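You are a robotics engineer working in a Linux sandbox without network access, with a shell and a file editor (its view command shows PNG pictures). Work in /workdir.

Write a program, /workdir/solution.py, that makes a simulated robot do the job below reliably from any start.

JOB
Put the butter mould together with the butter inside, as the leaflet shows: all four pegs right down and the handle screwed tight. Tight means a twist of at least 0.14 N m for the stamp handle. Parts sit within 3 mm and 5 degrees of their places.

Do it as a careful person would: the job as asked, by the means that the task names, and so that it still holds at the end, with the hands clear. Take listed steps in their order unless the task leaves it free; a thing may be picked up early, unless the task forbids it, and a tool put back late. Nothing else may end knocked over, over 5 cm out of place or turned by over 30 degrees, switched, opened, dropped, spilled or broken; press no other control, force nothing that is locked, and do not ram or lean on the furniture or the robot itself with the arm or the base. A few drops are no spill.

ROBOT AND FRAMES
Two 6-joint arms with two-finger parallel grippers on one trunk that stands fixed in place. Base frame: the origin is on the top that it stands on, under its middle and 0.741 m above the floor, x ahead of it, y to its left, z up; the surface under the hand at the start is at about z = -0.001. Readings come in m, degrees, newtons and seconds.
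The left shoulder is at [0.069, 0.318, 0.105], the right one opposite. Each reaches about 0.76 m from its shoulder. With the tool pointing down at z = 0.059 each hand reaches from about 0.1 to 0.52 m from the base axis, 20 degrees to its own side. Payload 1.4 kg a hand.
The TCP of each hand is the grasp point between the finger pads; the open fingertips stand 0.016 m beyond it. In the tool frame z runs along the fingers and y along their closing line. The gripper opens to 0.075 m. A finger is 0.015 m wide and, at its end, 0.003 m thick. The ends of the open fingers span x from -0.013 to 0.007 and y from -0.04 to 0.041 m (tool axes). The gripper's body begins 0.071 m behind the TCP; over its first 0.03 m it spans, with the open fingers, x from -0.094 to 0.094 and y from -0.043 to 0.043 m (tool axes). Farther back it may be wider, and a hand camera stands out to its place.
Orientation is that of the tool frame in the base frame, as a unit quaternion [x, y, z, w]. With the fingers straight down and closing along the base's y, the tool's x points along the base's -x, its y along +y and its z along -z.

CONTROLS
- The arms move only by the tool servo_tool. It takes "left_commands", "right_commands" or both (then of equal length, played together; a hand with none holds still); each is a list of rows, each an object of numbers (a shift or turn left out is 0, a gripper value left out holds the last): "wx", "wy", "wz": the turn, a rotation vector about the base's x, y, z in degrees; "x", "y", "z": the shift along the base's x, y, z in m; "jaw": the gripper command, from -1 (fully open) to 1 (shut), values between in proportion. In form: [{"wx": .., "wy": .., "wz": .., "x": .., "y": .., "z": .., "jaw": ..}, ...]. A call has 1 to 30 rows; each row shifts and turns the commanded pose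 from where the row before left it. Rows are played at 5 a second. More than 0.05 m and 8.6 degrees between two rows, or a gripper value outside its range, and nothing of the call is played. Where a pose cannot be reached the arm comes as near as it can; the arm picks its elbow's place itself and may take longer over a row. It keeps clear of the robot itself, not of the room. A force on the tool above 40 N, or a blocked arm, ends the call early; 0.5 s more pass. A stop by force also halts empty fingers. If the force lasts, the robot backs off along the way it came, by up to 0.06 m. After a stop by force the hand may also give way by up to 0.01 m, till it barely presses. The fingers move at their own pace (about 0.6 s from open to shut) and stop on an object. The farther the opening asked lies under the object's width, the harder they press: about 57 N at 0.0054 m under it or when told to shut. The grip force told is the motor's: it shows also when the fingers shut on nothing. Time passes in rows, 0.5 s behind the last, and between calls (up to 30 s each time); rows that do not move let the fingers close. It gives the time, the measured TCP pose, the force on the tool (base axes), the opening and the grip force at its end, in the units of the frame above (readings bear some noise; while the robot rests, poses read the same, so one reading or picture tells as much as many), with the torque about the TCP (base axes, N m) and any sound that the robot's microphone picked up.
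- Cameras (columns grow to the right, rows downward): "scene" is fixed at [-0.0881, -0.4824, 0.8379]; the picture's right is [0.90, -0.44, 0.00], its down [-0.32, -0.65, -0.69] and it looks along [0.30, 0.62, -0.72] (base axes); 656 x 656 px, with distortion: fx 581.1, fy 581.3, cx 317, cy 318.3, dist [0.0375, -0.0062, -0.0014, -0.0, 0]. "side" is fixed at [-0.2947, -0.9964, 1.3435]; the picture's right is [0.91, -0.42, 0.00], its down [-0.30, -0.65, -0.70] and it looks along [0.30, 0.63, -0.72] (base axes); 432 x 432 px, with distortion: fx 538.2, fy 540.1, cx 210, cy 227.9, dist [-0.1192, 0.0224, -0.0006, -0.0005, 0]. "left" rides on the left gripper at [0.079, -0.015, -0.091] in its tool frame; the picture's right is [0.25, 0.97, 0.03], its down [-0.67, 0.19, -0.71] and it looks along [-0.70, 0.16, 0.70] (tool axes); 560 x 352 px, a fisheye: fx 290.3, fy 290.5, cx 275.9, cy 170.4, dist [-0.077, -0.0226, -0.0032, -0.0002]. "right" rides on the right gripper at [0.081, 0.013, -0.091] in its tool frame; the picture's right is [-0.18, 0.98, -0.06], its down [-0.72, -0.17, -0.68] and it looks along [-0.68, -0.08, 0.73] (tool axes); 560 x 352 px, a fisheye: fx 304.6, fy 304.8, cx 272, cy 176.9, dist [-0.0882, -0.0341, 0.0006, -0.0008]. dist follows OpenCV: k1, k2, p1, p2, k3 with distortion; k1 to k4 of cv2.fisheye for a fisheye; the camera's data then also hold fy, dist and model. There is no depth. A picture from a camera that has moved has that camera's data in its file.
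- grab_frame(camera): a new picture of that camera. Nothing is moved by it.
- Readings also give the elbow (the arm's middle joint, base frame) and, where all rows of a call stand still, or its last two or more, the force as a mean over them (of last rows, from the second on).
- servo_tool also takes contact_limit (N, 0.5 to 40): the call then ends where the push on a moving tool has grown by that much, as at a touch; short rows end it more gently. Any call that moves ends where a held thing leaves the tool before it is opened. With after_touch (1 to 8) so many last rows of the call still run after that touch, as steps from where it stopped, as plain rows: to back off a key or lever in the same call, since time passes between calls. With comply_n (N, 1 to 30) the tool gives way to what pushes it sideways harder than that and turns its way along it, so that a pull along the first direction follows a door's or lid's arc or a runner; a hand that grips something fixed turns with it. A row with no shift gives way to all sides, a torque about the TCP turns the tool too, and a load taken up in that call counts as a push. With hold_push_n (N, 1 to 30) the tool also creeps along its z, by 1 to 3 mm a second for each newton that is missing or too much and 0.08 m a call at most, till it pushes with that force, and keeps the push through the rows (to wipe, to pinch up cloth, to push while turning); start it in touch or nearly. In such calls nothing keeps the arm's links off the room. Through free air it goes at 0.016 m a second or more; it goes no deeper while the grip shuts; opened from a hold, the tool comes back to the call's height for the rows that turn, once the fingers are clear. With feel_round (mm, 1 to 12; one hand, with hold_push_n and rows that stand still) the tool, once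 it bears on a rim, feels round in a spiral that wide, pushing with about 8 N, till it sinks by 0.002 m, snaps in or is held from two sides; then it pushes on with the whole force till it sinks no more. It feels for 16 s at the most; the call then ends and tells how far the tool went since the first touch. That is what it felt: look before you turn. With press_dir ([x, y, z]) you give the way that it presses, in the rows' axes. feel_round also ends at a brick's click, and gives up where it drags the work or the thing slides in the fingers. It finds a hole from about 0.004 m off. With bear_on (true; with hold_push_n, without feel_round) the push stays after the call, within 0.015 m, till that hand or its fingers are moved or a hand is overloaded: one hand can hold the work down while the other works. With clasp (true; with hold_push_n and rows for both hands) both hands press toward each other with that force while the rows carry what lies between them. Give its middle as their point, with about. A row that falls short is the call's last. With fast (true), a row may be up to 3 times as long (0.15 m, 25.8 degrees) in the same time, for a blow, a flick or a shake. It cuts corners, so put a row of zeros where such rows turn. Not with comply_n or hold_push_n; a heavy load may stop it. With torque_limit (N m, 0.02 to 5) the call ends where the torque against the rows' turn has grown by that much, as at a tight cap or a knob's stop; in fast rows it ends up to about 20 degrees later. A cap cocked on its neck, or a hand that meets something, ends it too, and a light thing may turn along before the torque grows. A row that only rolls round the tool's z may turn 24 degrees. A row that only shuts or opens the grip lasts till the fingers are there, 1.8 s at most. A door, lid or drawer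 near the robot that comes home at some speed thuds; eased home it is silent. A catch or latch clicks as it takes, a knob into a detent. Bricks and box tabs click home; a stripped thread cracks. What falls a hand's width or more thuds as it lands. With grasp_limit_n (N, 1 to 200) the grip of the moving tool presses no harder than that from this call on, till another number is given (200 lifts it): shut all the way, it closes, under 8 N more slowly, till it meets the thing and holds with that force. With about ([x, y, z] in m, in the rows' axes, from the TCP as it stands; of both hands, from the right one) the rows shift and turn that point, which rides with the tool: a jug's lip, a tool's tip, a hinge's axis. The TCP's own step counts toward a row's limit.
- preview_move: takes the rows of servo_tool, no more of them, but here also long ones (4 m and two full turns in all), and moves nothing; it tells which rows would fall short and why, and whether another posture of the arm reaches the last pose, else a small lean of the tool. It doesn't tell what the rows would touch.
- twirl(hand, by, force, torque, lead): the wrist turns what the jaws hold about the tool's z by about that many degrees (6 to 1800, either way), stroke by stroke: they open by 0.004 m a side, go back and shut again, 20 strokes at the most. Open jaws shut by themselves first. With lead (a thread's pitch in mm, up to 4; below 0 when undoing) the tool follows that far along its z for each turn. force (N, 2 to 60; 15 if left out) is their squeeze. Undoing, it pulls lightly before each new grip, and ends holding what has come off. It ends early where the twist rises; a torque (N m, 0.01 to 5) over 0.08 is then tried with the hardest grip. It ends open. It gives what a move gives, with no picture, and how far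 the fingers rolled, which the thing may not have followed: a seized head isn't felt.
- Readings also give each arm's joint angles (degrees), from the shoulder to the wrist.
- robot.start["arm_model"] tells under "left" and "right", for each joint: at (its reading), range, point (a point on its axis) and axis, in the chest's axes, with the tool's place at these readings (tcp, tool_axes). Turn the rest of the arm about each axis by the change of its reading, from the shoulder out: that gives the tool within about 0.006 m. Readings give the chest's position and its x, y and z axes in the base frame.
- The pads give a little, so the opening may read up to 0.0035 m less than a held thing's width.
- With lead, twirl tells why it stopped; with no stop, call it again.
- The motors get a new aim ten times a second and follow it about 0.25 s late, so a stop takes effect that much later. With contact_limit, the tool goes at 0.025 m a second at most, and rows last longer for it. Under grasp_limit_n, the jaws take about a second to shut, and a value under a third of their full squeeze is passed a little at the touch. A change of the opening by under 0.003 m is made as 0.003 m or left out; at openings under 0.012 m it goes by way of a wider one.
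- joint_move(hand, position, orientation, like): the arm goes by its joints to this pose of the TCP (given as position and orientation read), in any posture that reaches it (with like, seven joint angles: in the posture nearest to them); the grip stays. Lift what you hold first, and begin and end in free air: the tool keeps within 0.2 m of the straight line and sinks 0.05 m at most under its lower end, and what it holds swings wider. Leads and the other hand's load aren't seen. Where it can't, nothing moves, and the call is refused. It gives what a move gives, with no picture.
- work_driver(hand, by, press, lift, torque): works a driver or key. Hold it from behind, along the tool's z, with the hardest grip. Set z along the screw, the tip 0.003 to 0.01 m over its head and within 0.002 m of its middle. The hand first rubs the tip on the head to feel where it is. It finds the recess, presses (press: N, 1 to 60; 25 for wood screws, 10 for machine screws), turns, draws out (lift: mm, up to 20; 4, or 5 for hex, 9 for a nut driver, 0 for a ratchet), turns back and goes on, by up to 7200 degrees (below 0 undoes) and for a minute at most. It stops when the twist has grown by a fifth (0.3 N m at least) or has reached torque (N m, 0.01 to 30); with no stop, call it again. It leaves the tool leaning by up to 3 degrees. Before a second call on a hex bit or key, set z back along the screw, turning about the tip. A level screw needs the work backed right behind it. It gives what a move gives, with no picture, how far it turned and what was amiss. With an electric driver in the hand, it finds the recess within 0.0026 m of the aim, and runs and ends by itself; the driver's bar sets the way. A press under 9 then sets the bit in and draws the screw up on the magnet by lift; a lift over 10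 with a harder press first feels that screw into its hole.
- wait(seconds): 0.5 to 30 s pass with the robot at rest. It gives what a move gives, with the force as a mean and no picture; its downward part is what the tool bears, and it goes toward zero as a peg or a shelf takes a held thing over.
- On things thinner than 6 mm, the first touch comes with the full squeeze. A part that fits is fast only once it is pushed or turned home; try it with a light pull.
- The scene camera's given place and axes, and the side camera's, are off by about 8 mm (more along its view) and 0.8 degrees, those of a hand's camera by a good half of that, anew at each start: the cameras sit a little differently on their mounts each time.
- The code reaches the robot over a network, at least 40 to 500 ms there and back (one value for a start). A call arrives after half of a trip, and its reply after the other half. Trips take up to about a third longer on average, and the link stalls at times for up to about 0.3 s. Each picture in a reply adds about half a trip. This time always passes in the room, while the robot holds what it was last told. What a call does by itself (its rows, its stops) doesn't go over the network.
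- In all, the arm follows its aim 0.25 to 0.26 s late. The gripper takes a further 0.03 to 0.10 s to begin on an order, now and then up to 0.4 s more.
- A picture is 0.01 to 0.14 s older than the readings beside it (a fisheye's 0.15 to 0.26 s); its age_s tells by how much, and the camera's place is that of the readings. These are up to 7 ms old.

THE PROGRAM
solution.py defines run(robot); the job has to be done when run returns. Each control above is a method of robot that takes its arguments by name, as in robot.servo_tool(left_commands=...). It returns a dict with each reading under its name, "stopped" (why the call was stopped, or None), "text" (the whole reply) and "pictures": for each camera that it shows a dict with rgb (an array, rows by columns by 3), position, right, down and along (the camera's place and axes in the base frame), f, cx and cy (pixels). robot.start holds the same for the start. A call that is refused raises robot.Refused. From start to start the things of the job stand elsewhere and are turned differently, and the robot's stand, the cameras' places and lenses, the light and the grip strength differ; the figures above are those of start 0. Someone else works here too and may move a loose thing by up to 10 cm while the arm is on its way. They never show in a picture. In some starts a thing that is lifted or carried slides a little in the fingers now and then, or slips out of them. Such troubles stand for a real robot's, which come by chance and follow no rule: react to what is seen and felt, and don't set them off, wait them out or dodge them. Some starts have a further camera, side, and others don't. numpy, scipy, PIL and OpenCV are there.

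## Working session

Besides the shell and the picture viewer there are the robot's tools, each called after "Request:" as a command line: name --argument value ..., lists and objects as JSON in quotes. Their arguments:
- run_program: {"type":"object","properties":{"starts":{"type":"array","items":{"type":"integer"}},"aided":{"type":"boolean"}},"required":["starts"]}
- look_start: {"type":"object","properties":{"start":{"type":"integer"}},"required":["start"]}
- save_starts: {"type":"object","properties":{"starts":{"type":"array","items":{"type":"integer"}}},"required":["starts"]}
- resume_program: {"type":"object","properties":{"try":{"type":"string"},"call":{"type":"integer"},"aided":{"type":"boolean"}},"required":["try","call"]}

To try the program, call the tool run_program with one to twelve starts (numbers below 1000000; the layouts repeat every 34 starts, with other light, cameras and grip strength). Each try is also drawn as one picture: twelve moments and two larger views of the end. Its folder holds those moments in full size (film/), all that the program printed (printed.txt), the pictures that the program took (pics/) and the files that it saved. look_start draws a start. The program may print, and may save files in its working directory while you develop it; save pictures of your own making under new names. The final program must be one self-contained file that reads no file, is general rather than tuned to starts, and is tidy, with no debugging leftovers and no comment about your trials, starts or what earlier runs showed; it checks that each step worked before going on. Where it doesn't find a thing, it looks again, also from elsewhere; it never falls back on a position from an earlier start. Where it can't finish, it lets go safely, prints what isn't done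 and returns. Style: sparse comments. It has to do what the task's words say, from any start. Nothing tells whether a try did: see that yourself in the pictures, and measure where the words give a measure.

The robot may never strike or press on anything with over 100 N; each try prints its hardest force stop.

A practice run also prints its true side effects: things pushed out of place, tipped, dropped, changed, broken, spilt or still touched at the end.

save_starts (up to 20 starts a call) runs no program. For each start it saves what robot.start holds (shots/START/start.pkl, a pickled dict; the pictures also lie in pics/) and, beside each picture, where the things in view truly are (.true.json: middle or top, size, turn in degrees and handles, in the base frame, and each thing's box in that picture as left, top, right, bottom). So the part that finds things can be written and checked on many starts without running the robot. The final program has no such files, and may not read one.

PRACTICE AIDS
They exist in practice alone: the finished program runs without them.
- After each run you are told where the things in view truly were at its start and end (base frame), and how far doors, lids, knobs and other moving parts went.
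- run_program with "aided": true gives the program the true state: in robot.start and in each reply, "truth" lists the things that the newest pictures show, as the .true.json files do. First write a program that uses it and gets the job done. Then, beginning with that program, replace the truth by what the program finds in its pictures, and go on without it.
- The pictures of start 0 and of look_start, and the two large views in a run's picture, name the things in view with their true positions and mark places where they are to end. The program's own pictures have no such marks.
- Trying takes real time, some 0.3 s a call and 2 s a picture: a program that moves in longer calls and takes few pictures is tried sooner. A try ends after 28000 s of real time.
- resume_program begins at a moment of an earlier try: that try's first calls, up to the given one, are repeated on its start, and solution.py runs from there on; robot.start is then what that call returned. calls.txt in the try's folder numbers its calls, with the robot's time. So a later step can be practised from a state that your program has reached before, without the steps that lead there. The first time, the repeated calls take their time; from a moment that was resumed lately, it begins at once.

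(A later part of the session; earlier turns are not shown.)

```bash
cd /workdir && ls && wc -l src/*.py && cat src/m_job.py
```

```text
R0.pkl
R1.pkl
a.txt
b.txt
build.py
cal.pkl
col.pkl
d0.txt
d1.txt
dev.py
drops.pkl
drops.py
dry.py
dryall.sh
dv.sh
e1.py
e19.py
e2.py
e20.py
e21.py
e22.py
e3.py
ed.py
edit1.py
edit2.py
edit3.py
edit4.py
edit5.py
edit6.py
edit7.py
edit8.py
edit9.py
final_026.py
hist.py
kin0.py
lay.py
look.py
mont.py
mv.py
par.pkl
pics
pk.py
runs
shots
show.py
sm.sh
solution.py
src
src_015
src_016
src_018
src_019
src_022
src_025
src_027
start0
t1.py
t10.py
t11.py
t12.py
t13.py
t14.py
t14b.py
t15.py
t15b.py
t16.py
t17.py
t18.py
t19.py
t2.py
t20.py
t21.py
t22.py
t23.py
t24.py
t25.py
t26.py
t27.py
t28.py
t29.py
t3.py
t30.py
t31.py
t32.py
t33.py
t34.py
t35.py
t36.py
t37.py
t38.py
t39.py
t4.py
t40.py
t41.py
t42.py
t43.py
t44.py
t45.py
t46.py
t47.py
t48.py
t49.py
t5.py
t50.py
t51.py
t52.py
t53.py
t54.py
t55.py
t56.py
t57.py
t58.py
t59.py
t6.py
t60.py
t61.py
t62.py
t7.py
t8.py
t9.py
tr.py
tr2.py
why.py
x10.py
x11.py
x12.py
x13.py
   217 src/a_geom.py
    58 src/b_shapes.py
    99 src/c_fit.py
    68 src/d_kin.py
   325 src/e_arm.py
   227 src/g_scene.py
   121 src/h_search.py
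   361 src/i_survey.py
   261 src/k_plan.py
    47 src/kin.py
   526 src/m_job.py
   160 src/z_dev.py
  2470 total


# ---------------------------------------------------------------- the job

PARTS = 2 * PLATES + 4 * ("peg",) + ("butter", "stamp", "handle")
PITCH, THREAD = 1.75, 2160  # the stud takes six turns
STRIDE = 6  # degrees between the poses of a stroke
TIGHT = 0.25  # N m beyond the running torque


class Job(Planner):
    def __init__(self, robot):
        super().__init__(robot)
        self.seats, self.tight, self.nudged = [], False, False

    def pick(self, arm, part, grasp):
        """Grips a part. Tells whether it did, which it does not where the part has moved."""
        width = HANDLING[part.kind].width(grasp)

        def tool(up=0.0):
            return lifted(part.world() @ grasp, up)

        def stays(wide, limit):
            before = part.centre()
            match = self.look(arm, part.root(), wide)
            log("part %.2f/%d" % (match.support(part), match.nodes[part].count), error(part))  #DEV
            if match.support(part) < 0.3:
                part.rest(None, part.world())
                raise Lost(part)
            return norm(part.centre() - before) < limit

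        def room(opening, *heights):
            return self.clearance(arm, arm.reach(np.array([tool(up) for up in heights])), opening, [part]).min()

        def roomiest():
            return max(np.minimum(width + np.array([26, 18, 12, 8]), 75), key=lambda w: min(room(w, 4, 15, above), (w - width) / 2))

        self.make_way(arm)
        part.origin = part.world()
        above = ((apply(part.world(), part.shape.points) - tool()[:3, 3]) @ upward(tool())).max() + 28
        if room(arm.width, above, above + 20) < 12:
            arm.open(roomiest())
        self.travel(arm, arm.reach(tool(above + 20)))
        if not stays(True, 15):
            return False
        arm.line(tool(above))
        if not stays(False, 6):
            return False
        goal, opening = tool(), roomiest()
        arm.open(opening)
        if arm.line(goal):
            arm.settle(goal, (1.2, 0.7, 1.2, 1, 1.5, 1), PAD, goal[:3, :3], 5)
        miss = offset(arm.world(), goal)
        if norm(miss) > 9 or part.kind == "butter" and abs(miss[3::2]).max() > 2.5 + self.daring / 2:
            self.withdraw(arm)
            raise Lost(part.root())
        if part.kind == "butter":
            arm.grip_softly(min(width, HANDLING["butter"].size))
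        else:
            arm.grip()
        log("gripped %.1f" % arm.width, arm.reply[arm.hand + "_grasp_force"], offset(arm.world(), goal))  #DEV
        if not 0.72 * width - 1 < arm.width < width + 4.5:
            arm.open(max(opening, arm.width + 8))
            self.withdraw(arm)
            raise Lost(part.root())
        spread = IN_HAND * (0.6 if part.kind == "peg" else 1)
        part.rest(arm, twist(offset(arm.world(), goal) * (1, 0, 1, 0, 1, 0)) @ inv(grasp), spread)
        arm.held, arm.load = part, HANDLING[part.kind].weight
        return True

    @staticmethod
    def withdraw(arm):
        arm.line(lifted(arm.world(), 42), 5)
        arm.open()

    def fetch(self, seat):
        """Takes up a seat's part, by a grasp that brings it there or to a stopover."""
        part, place, seated = seat.part, seat, seat.entered()
        cost, grasp, arm = self.direct(part, part.world(), seat)
        if cost > 16 and part.root().kind == "peg holder" and from_feet(part.centre()) < 125 and not self.nudged:
            return self.nudge(part.root(), part)
        if cost > 10 or seated:
            choices = {a: self.grasps(a, part, part.world()) for a in self.tuned}
            other = (np.inf, None, None, None) if seated else self.stopover(part, choices, seat)
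            if other[0] < 1.5 * cost - (6 if seat.fall else 14):
                cost, grasp, arm, place = other
            elif seated or not np.isfinite(cost):
                options = [(c, g, a, seat if seated else None) for a in choices for g, c in zip(*choices[a])]
                cost, grasp, arm, place = min(options, key=first, default=other)
        if not np.isfinite(cost):
            self.daring += 4
            raise Trouble(f"no hand can take the {seat.kind}")
        log("PLAN", part.kind, arm.hand, "tilt %.0f cost %.1f" % (np.arctan2(-grasp[2, 0], -grasp[2, 2]) / RAD, cost), "direct" if place is seat else place and place.T[:3, 3])  #DEV
        if self.pick(arm, part, grasp):
            seat.via, seat.blocked = place, []
            if not seated:
                arm.line(pose(Z * (HANDLING[part.kind].draw + 15)) @ arm.world(), 4, False)

    def nudge(self, tray, part):
        """Slides a tray by a little, since a part in it stands too close to the robot for the hands."""
        def room(shift):
            corners = apply(tray.T, tray.shape.outposts) + shift
            free = np.minimum(self.distance(corners, self.family(tray), table=False), STAND.distance(corners))
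            return from_feet(part.centre() + shift) + 5 * min(free.min() - 4, 0)

        shift = max(ring(36, 0), key=room)
        place = Seat(tray.kind, None, pose(shift) @ tray.T, part=tray)
        options = [(c, g, a) for a in self.tuned for g, c in zip(*self.grasps(a, tray, tray.T))]
        _, grasp, arm = min(options, key=first, default=(0, None, None))
        log("NUDGE", shift, _, arm and arm.hand)  #DEV
        self.nudged = not arm or self.pick(arm, tray, grasp)
        if arm and arm.held:
            arm.line(pose(shift + 2 * Z) @ arm.world(), 4, False)
            self.release(arm, place, 62)

    def hand_over(self, giver, seat):
        """A part that cannot be set upright is held out to the other hand, or else laid down as it hangs."""
        posture, grasp = self.meeting(giver, seat)
        if grasp is None:
            self.abandon(giver)
        log("MEET", posture, inv(giver.held.T)[:3, 3], grasp[:3, 3])  #DEV
        self.make_way(giver)
        self.travel(giver, posture)
        giver.relax()
        self.look(giver, None)
        if self.pick(self.other(giver), giver.held, grasp):
            seat.via = seat
            giver.let_go()
            giver.open()
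            giver.line(giver.world() @ pose(-Z * 45))
            self.park(giver)

    def feel_board(self, arm, seat):
        """Sets the held part down on the board for a moment, since the pictures tell its height too roughly."""
        for _ in range(2):
            arm.step(arm.dip(seat.part.T[:3, 3], max(seat.miss()[2] + 3.5, 1)))
        arm.relax()
        self.look(arm, seat.root)
        lowest = apply(seat.part.world(), seat.part.shape.points)[:, 2].min() - seat.T[2, 3]
        seat.bias[2] = np.clip(lowest, -1.5, 3.5) + 1
        log("felt", lowest.round(1), seat.miss(), error(seat.part, seat))  #DEV

    def approach(self, arm, seat):
        """Brings the held part up to its seat. Tells whether it did, which it does not where the seat has moved."""
        def before(aside):
            return seat.tool(seat.way * (seat.rim + 7) + aside * seat.outward)

        hover = before(12)
        top = max([apply(t.world(), t.shape.points)[:, 2].max() for t in self.family(seat.root)], default=0)
        self.make_way(arm)
        self.travel(arm, arm.reach(pose(Z * max(top + 20 - apply(hover, arm.cargo())[:, 2].min(), 20)) @ hover))
        self.look(arm, seat.root, True)
        if norm(offset(hover, before(12))[:3]) > 5:
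            return False
        arm.line(pose(3 * (1 - seat.way[2]) * Z) @ before(3))
        return True

    def enter(self, arm, seat):
        """Brings the held part a little way into its seat. Tells whether it is in."""
        part, way = seat.part, seat.way
        if way[2]:
            self.look(arm, seat.root)
        else:
            self.feel_board(arm, seat)
        dips, drift = part.kind not in PLATES, np.zeros(3)
        for _ in range(7):
            trial = seat.likeliest()
            for last in (False, True):
                tip, start = part.T[:3, 3], seat.tool(way * (seat.rim + 3) + trial)
                if dips:
                    start = arm.place(arm.solve(seat.tool(way * (seat.rim - 0.5) + trial - drift)) + arm.dip(tip, -3.5))
                arm.settle(start, np.multiply(seat.aim, 1 if last else 2), tip, seat.frame()[:3, :3], 8 if last else 3)
                if not last:
                    self.look(arm, seat.root)
                log("settled", seat.miss(), trial if last else error(part, seat))  #DEV
            for _ in range(2):
                if dips:
                    arm.step(arm.dip(tip, seat.out() - seat.rim + (10 if seat.fall else 6)))
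                else:
                    arm.push(seat.tool(way * (seat.rim - 6) + trial), 12, 1 if way[2] else 4)
                if seat.entered() or seat.out() > seat.rim - 1:
                    break
            strayed = seat.aside() - trial
            drift = (drift + 0.5 * strayed * (abs(strayed) > 0.5)).clip(-1.5, 1.5)
            self.look(arm, seat.root)
            log("pecked", seat.miss(), strayed, arm.reply[arm.hand + "_force"], error(part, seat))  #DEV
            snagged = seat.snagged()
            if seat.entered() and not snagged:
                return True
            seat.blocked = [] if snagged else seat.blocked + [trial + strayed, seat.aside()]
            arm.line(seat.tool(way * (seat.rim + 5 + 8 * snagged)), 3, False)
            if snagged:
                return False
        raise Trouble(f"the {part.kind} does not go into its place")

    def put(self, arm, seat):
        """Takes the held part to its seat and lets go."""
        part, way = seat.part, seat.way
        opening = max(HANDLING[part.kind].size, arm.width) + 9
        if not (seat.base and seat.entered()):
            if not self.approach(arm, seat) or seat.base and not self.enter(arm, seat):
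                return
        if seat.fall:
            heights = np.arange(22, seat.fall + 6, 2)
            room = self.clearance(arm, arm.solve(np.array([seat.tool(Z * h) for h in heights])), opening)
            part.rest(arm, part.T, IN_HAND * (0.08, 0.08, 0.08, 0.08, 1, 0.08))  # the walls hide too much of it
            ahead = 1.2 * np.sign(seat.sight()[0])  # it lands a little nearer than it looks
            if not self.hover(arm, seat, X * ahead + Z * heights[np.minimum(room, 3).argmax()]):
                part.rest(arm, part.T, 2 * IN_HAND)
                arm.line(seat.tool(Z * (seat.rim + 13)), 3, False)
                return
        elif way[2]:
            for pull in (0, 2, 4, 6):
                if pull:
                    arm.line(seat.tool(seat.outward * pull + Z * (seat.out() + 2)), 3, False)
                arm.push(seat.tool(seat.outward * pull - seat.beyond * way), 9, 1 + (pull > 0))
                log("pushed", seat.miss())  #DEV
                if seat.out() < 2.5 or not seat.outward.any():
                    break
        else:
            seat.bias[1] += seat.aside()[1] - seat.aside()[1].clip(-0.6, 0.6)  # or it would drag a side along
            arm.push(seat.tool(-0.2 * Z - seat.beyond * way, 0.8 * np.cross(Z, way)), 8, 4)
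            log("pushed", seat.miss())  #DEV
        self.release(arm, seat, opening)

    def hover(self, arm, seat, shift):
        """Centres the held part over its seat. Tells whether it hangs free."""
        arm.line(seat.tool(shift), 3, False)
        for _ in range(4):
            self.look(arm, seat.root, not seat.fall)
            log("hover", seat.miss(), error(seat.part, seat))  #DEV
            if seat.snagged():
                return False
            before = arm.q
            arm.settle(seat.tool(shift), seat.aim, apply(seat.part.T, 15 * Z), seat.frame()[:3, :3], 5)
            if abs(arm.q - before).max() < 0.5:
                break
        log("hovered", seat.miss())  #DEV
        return True

    def release(self, arm, seat, opening):
        part, way = seat.part, seat.way
        sinks = seat.fall or way[2] and seat.entered() and part.kind != "peg"
        arm.relax()
        out = 0 if sinks else seat.out()
        felt = pose((seat.aside() + seat.bias) * (1, 1, 0) + way * out * (out > 1.5)) @ seat.T
        arm.let_go()
        part.rest(seat.base, pose(way * out * (out > 5)) @ seat.T, seat.spread)
        part.T = felt
        arm.open(opening)
        self.withdraw(arm)
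        if seat.base:
            self.inspect(seat, arm)

    def inspect(self, seat, arm=None):
        """Notes whether the part is seen to sit right. If not, it gets a second and a third look from elsewhere."""
        part, spread = seat.part, np.maximum(seat.spread, (1.5, 1.5, 1.5, 1.5, 1.5, 0))
        supports = []
        for again in (not arm, True, True):
            if again:
                arm = self.face(part.centre(), 200) or arm or self.tuned[0]
            match = self.look(arm, self.board, True, {part: spread})
            if part.kind in PLATES or seat.out() > 3:
                self.refit(match, part, seat.drifts() if part.kind in PLATES else [seat.T], spread, 0.72, 0.12)
            supports.append(match.support(part))
            seen = np.mean(supports) > (0.62 if seat.fall else 0.56)
            seat.filled = seen and (abs(seat.miss()) < seat.allowed).all()
            log("RESULT", part.kind, seat.filled, "%.2f/%d" % (match.support(part), match.nodes[part].count), seat.miss(), error(part, seat))  #DEV
            if seat.filled:
                return
        if not seen:
            part.rest(None, part.world())
            self.seek(part)

    def deliver(self, arm, seat):
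        """Takes the held part to where it is bound, or to a place on the table if its grasp does not allow that."""
        def turned(place):
            return self.carry(arm, part, *hold, place)[2]

        part, hold = arm.held, (inv(arm.held.T)[None], np.zeros(1))
        if seat.via and turned(seat.via) is None:
            seat.via = self.stopover(part, {arm: hold}, seat)[3]
        if seat.via:
            part.rest(arm, part.T @ inv(turned(seat.via)), part.spread)
            self.put(arm, seat.via)
        else:
            self.hand_over(arm, seat)

    def fill(self, seat):
        """Takes the next step toward filling a seat. Tells whether it is filled."""
        arm = next((a for a in self.arms if a.held), None)
        checkpoint(self, "held" if arm else seat.kind)  #DEV
        if not arm:
            if not seat.filled:
                self.fetch(seat)
        elif seat.entered():
            self.put(arm, seat)
        elif arm.blind > 1:
            self.abandon(arm)
        else:
            self.deliver(arm, seat)
        return seat.filled

    def insist(self, step, seat):
        """Repeats a step until it has worked, finding again what gets lost on the way."""
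        lost, troubles = None, []
        for _ in range(20):
            try:
                if lost and lost is seat.part and norm(seat.miss()[:2]) < 25:
                    lost.rest(seat.base, seat.T, seat.spread)
                    self.inspect(seat)
                elif lost:
                    self.seek(lost)
                lost = None
                if step(seat):
                    return
            except Lost as trouble:
                lost = None if isinstance(trouble.thing.parent, Arm) else trouble.thing
                log("LOST", trouble.thing.kind)  #DEV
            except Trouble as trouble:
                log("TROUBLE", trouble)  #DEV
                troubles.append(trouble)
                if len(troubles) == 4:
                    raise
        raise Trouble(f"the {seat.kind} does not stay in its place")

    def arc(self, handle, stroke, lead=0.0):
        """Tool poses round the handle's ball, over the middle of the mould."""
        height = handle.world()[2, 3] + 33
        return np.array([pose(apply(self.board.T, Z * (height - lead * k * STRIDE / 360))) @ grasp
                         for k, grasp in enumerate(stroke)])

    def come_to(self, handle):
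        """Puts open fingers round the handle. Gives the arm and the grasps through which it can turn."""
        options = []
        for arm, tilt in itertools.product(self.tuned, (0, -4, -8, -14)):
            ahead = self.board.centre() - FOOT[arm.hand]
            grasps = [turn(Z * (heading(ahead) + a)) @ turn(Y * tilt) @ pose(6 * Z, DOWN) for a in range(102, -103, -STRIDE)]
            able = self.strains(arm, handle, self.arc(handle, grasps), [0 * Z, -10 * Z], 48) < 2
            for good, run in itertools.groupby(zip(grasps, able), lambda item: item[1]):
                stroke = [grasp for grasp, _ in run]
                if good and len(stroke) > 5:
                    options.append((len(stroke) - norm(ahead) / 30 + tilt / 3, arm, stroke))
        if not options:
            raise Trouble("no hand can turn the handle")
        _, arm, stroke = max(options, key=first)
        middle = [stroke[len(stroke) // 2]]
        log("STROKE", arm.hand, len(stroke), round(angle(-Z, stroke[0][:3, 2])))  #DEV
        self.make_way(arm)
        self.travel(arm, arm.reach(pose(Z * 45) @ self.arc(handle, middle)[0]))
        self.look(arm, self.board, True)
        arm.open(48)
        arm.line(self.arc(handle, middle)[0])
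        return arm, stroke

    def take_handle(self, arm, handle, grasp, force):
        if self.look(arm, self.board, True).support(handle) < 0.4:
            raise Trouble("the handle is off its stud")
        arm.settle(self.arc(handle, [grasp])[0], (1, 1, 1.5, 1.5, 1.5, 5), tries=4)
        arm.grip(force)
        if abs(arm.width - 32.5) > 4:
            arm.open(48)
            raise Trouble("the handle is not between the fingers")

    def screw(self, seat):
        """Turns the handle down in strokes, the last ones slowly, until it is tight."""
        handle, rolled, running = seat.part, 0, [0.07]
        handle.spread = (0.5, 0.5, 5, 1, 1, 0)
        arm, stroke = self.come_to(handle)
        span = STRIDE * (len(stroke) - 1)
        for _ in range(2 * THREAD // span):
            now = abs(arm.solve(self.arc(handle, stroke))[:, 5] - arm.q[5]).argmin()
            arm.follow(arm.reach(self.arc(handle, stroke[now::-1])), 35)
            force, pace = (40, 9) if rolled + span > THREAD - 100 or seat.out() < -7.5 else (18, 35)
            self.take_handle(arm, handle, stroke[0], force)
            turning = arm.follow(arm.reach(self.arc(handle, stroke, PITCH)), pace, False, torque_limit=0.12)
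            rolled += span
            log("stroke", pace, turning, arm.torque, seat.out().round(1), seat.base.T[:3, 3], error(handle))  #DEV
            if turning and arm.torque < np.median(running) + 0.12:
                running.append(arm.torque)
            elif self.tighten(arm, np.median(running) + TIGHT) and seat.out() < -5:
                arm.relax()
                arm.open(48)
                self.withdraw(arm)
                return True
            arm.open(48)
        raise Trouble("the handle does not get tight")

    @staticmethod
    def tighten(arm, torque):
        """Leads the last joint ever farther while the others keep the hand over the stud. Tells whether it held."""
        start, urge = arm.world(), np.zeros(6)
        for _ in range(16):
            if arm.torque > torque:
                return True
            rolled = offset(start, arm.world())[5]
            arm.follow([arm.solve(start @ turn(Z * (rolled + 1)))], 6, False, urge)
            urge[5] -= 0.5 * (offset(start, arm.world())[5] < rolled + 0.8 and urge[5] > -3)
            log("tighten", arm.torque, offset(start, arm.world()), urge[5])  #DEV
        return False

    def straighten(self, seat):
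        """Tightening may leave the stamp askew. It is then lifted by the handle and set down in the middle."""
        stamp, handle = seat.part, self.seats[-1].part
        self.inspect(seat)
        if seat.filled and norm(seat.miss()[:2]) < 1.5 and abs(seat.miss()[5]) < 2.8:
            return True
        arm, stroke = self.come_to(handle)
        self.take_handle(arm, handle, stroke[len(stroke) // 2], 40)
        T = inv(arm.world()) @ stamp.world()
        stamp.rest(arm, pose(-Y * T[1, 3]) @ T, 1.5 * IN_HAND)
        arm.held, arm.load = stamp, HANDLING["stamp"].weight
        with contextlib.suppress(Lost):
            self.hover(arm, seat, 3 * Z)
            arm.step(arm.dip(stamp.T[:3, 3], seat.out()))
        self.release(arm, seat, 48)
        return False

    def review(self, count):
        """How far each part is off its place, by some views of the mould."""
        misses = []
        for _ in range(count):
            arm = self.face(self.board.centre() + Z * 45, 215) or self.tuned[0]
            match = self.look(arm, self.board, True, {s.part: (0.5, 0.5, 2, 1, 1, 0) for s in self.seats[4:8]})
            for seat in self.seats[:4] * (len(self.seats) <= 4):
                self.refit(match, seat.part, seat.drifts(), seat.spread, 0.72, 0.15)
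            misses.append([seat.miss() for seat in self.seats])
            log("CREEP", np.array(misses[-1])[:4, 0], *[error(s.part, s)[5:].split("]")[0].split()[:2] for s in self.seats[:4]])  #DEV
        return np.median(misses, 0)

    def close_up(self, _):
        """The frame creeps in its play. Where it stands out, the end piece is pushed home again."""
        count, limit = (3, 1.9) if self.tight else (1, 2.4)
        misses = self.review(count)
        for beyond in (1.5, 1.5, 3, 3):
            proud, k = max((max(misses[[0, 1, k], :3] @ self.seats[k].way), k) for k in range(2, min(len(misses), 4)))
            if proud < limit:
                break
            end = self.seats[k]
            end.filled, end.beyond, end.bias = False, beyond, 0.6 * Z
            with contextlib.suppress(Trouble):
                self.insist(self.fill, end)
            misses = self.review(count)
        for seat, miss in zip(self.seats[:8], misses):
            seat.filled = norm(miss[:3]) < 3 and norm(miss[3:5]) < 5
        return True

    def assemble(self, *seats):
        """Fills some seats of one kind."""
        for k, seat in enumerate(seats):
            if resumed(self, seat):  #DEV
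                continue  #DEV
            if len(self.seats) in (3, 4, 8) and not seat.part:
                self.insist(self.close_up, self.seats[2])
            if seat.kind == "end piece":
                seat.rim += max(side.miss()[:3] @ seat.way for side in self.seats[:2])
            seat.part, self.daring = seat.part or self.allot(seats[k:]), 0
            self.seats.append(seat)
            self.insist(self.fill, seat)
        return seats

    def work(self):
        """The leaflet's steps in their order."""
        self.survey()
        board = self.board
        sides = self.assemble(*[Seat("long side", board, pose((0, s * 36.7, 20))) for s in SIGNS])
        ends = self.assemble(*[Seat("end piece", board, flat(s * 61, 0, 20, 90), s * X) for s in SIGNS])
        self.assemble(*[Seat("peg", side.part, pose((s * 75.6, 0, 14))) for s in SIGNS for side in sides])
        self.assemble(Seat("butter", board, pose(Z * 30)))
        stamp, = self.assemble(Seat("stamp", board, pose(Z * 74)))
        handle, = self.assemble(Seat("handle", stamp.part, pose(Z * 26.5)))
        checkpoint(self, "screw")  #DEV
        self.insist(self.screw, handle)
        self.tight = True
        self.insist(self.straighten, stamp)
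        self.insist(self.close_up, ends[0])

    def stand_back(self):
        """Sets down what is still held and takes the hands clear."""
        for arm in sorted(self.arms, key=lambda a: not a.held):
            with contextlib.suppress(Trouble, self.robot.Refused):
                if arm.held and not any(seat.part is arm.held and seat.entered() for seat in self.seats):
                    self.set_aside(arm)
            with contextlib.suppress(Trouble, self.robot.Refused):
                self.unhand(arm)
                self.park(arm)

    def unhand(self, arm):
        arm.let_go()
        if arm.width < 70:
            arm.open(arm.width + 9)
            self.withdraw(arm)

    def set_aside(self, arm):
        """Lowers the held part, as it hangs, on to a free spot of the table."""
        for spot in self.free_spots(arm.held):
            tool = flat(*spot, heading(spot - FOOT[arm.hand]) - arm.q[0]) @ pose(R=arm.world()[:3, :3])
            tool[2, 3] = 1 - apply(tool, arm.cargo())[:, 2].min()
            if np.isfinite(self.strains(arm, arm.held, tool[None], [0 * Z, 20 * Z], arm.width + 9)[0]):
                self.travel(arm, arm.reach(pose(Z * 40) @ tool))
                arm.line(tool)
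                return

    def abandon(self, arm):
        part = arm.held
        self.set_aside(arm)
        self.unhand(arm)
        raise Lost(part)

    def undone(self):
        missing = list(PARTS)
        for seat in self.seats:
            if seat.filled:
                missing.remove(seat.kind)
        return [f"{kind} not in its place" for kind in missing] + ["handle not tight"] * (not self.tight)


def run(robot):
    job = Job(robot)
    try:
        job.work()
    except (Trouble, robot.Refused) as trouble:
        print(f"Giving up: {trouble}.")
        log(traceback.format_exc())  #DEV
    job.stand_back()
    print(f"Not done: {', '.join(job.undone())}." if job.undone() else "The mould is together and the handle is tight.")
```

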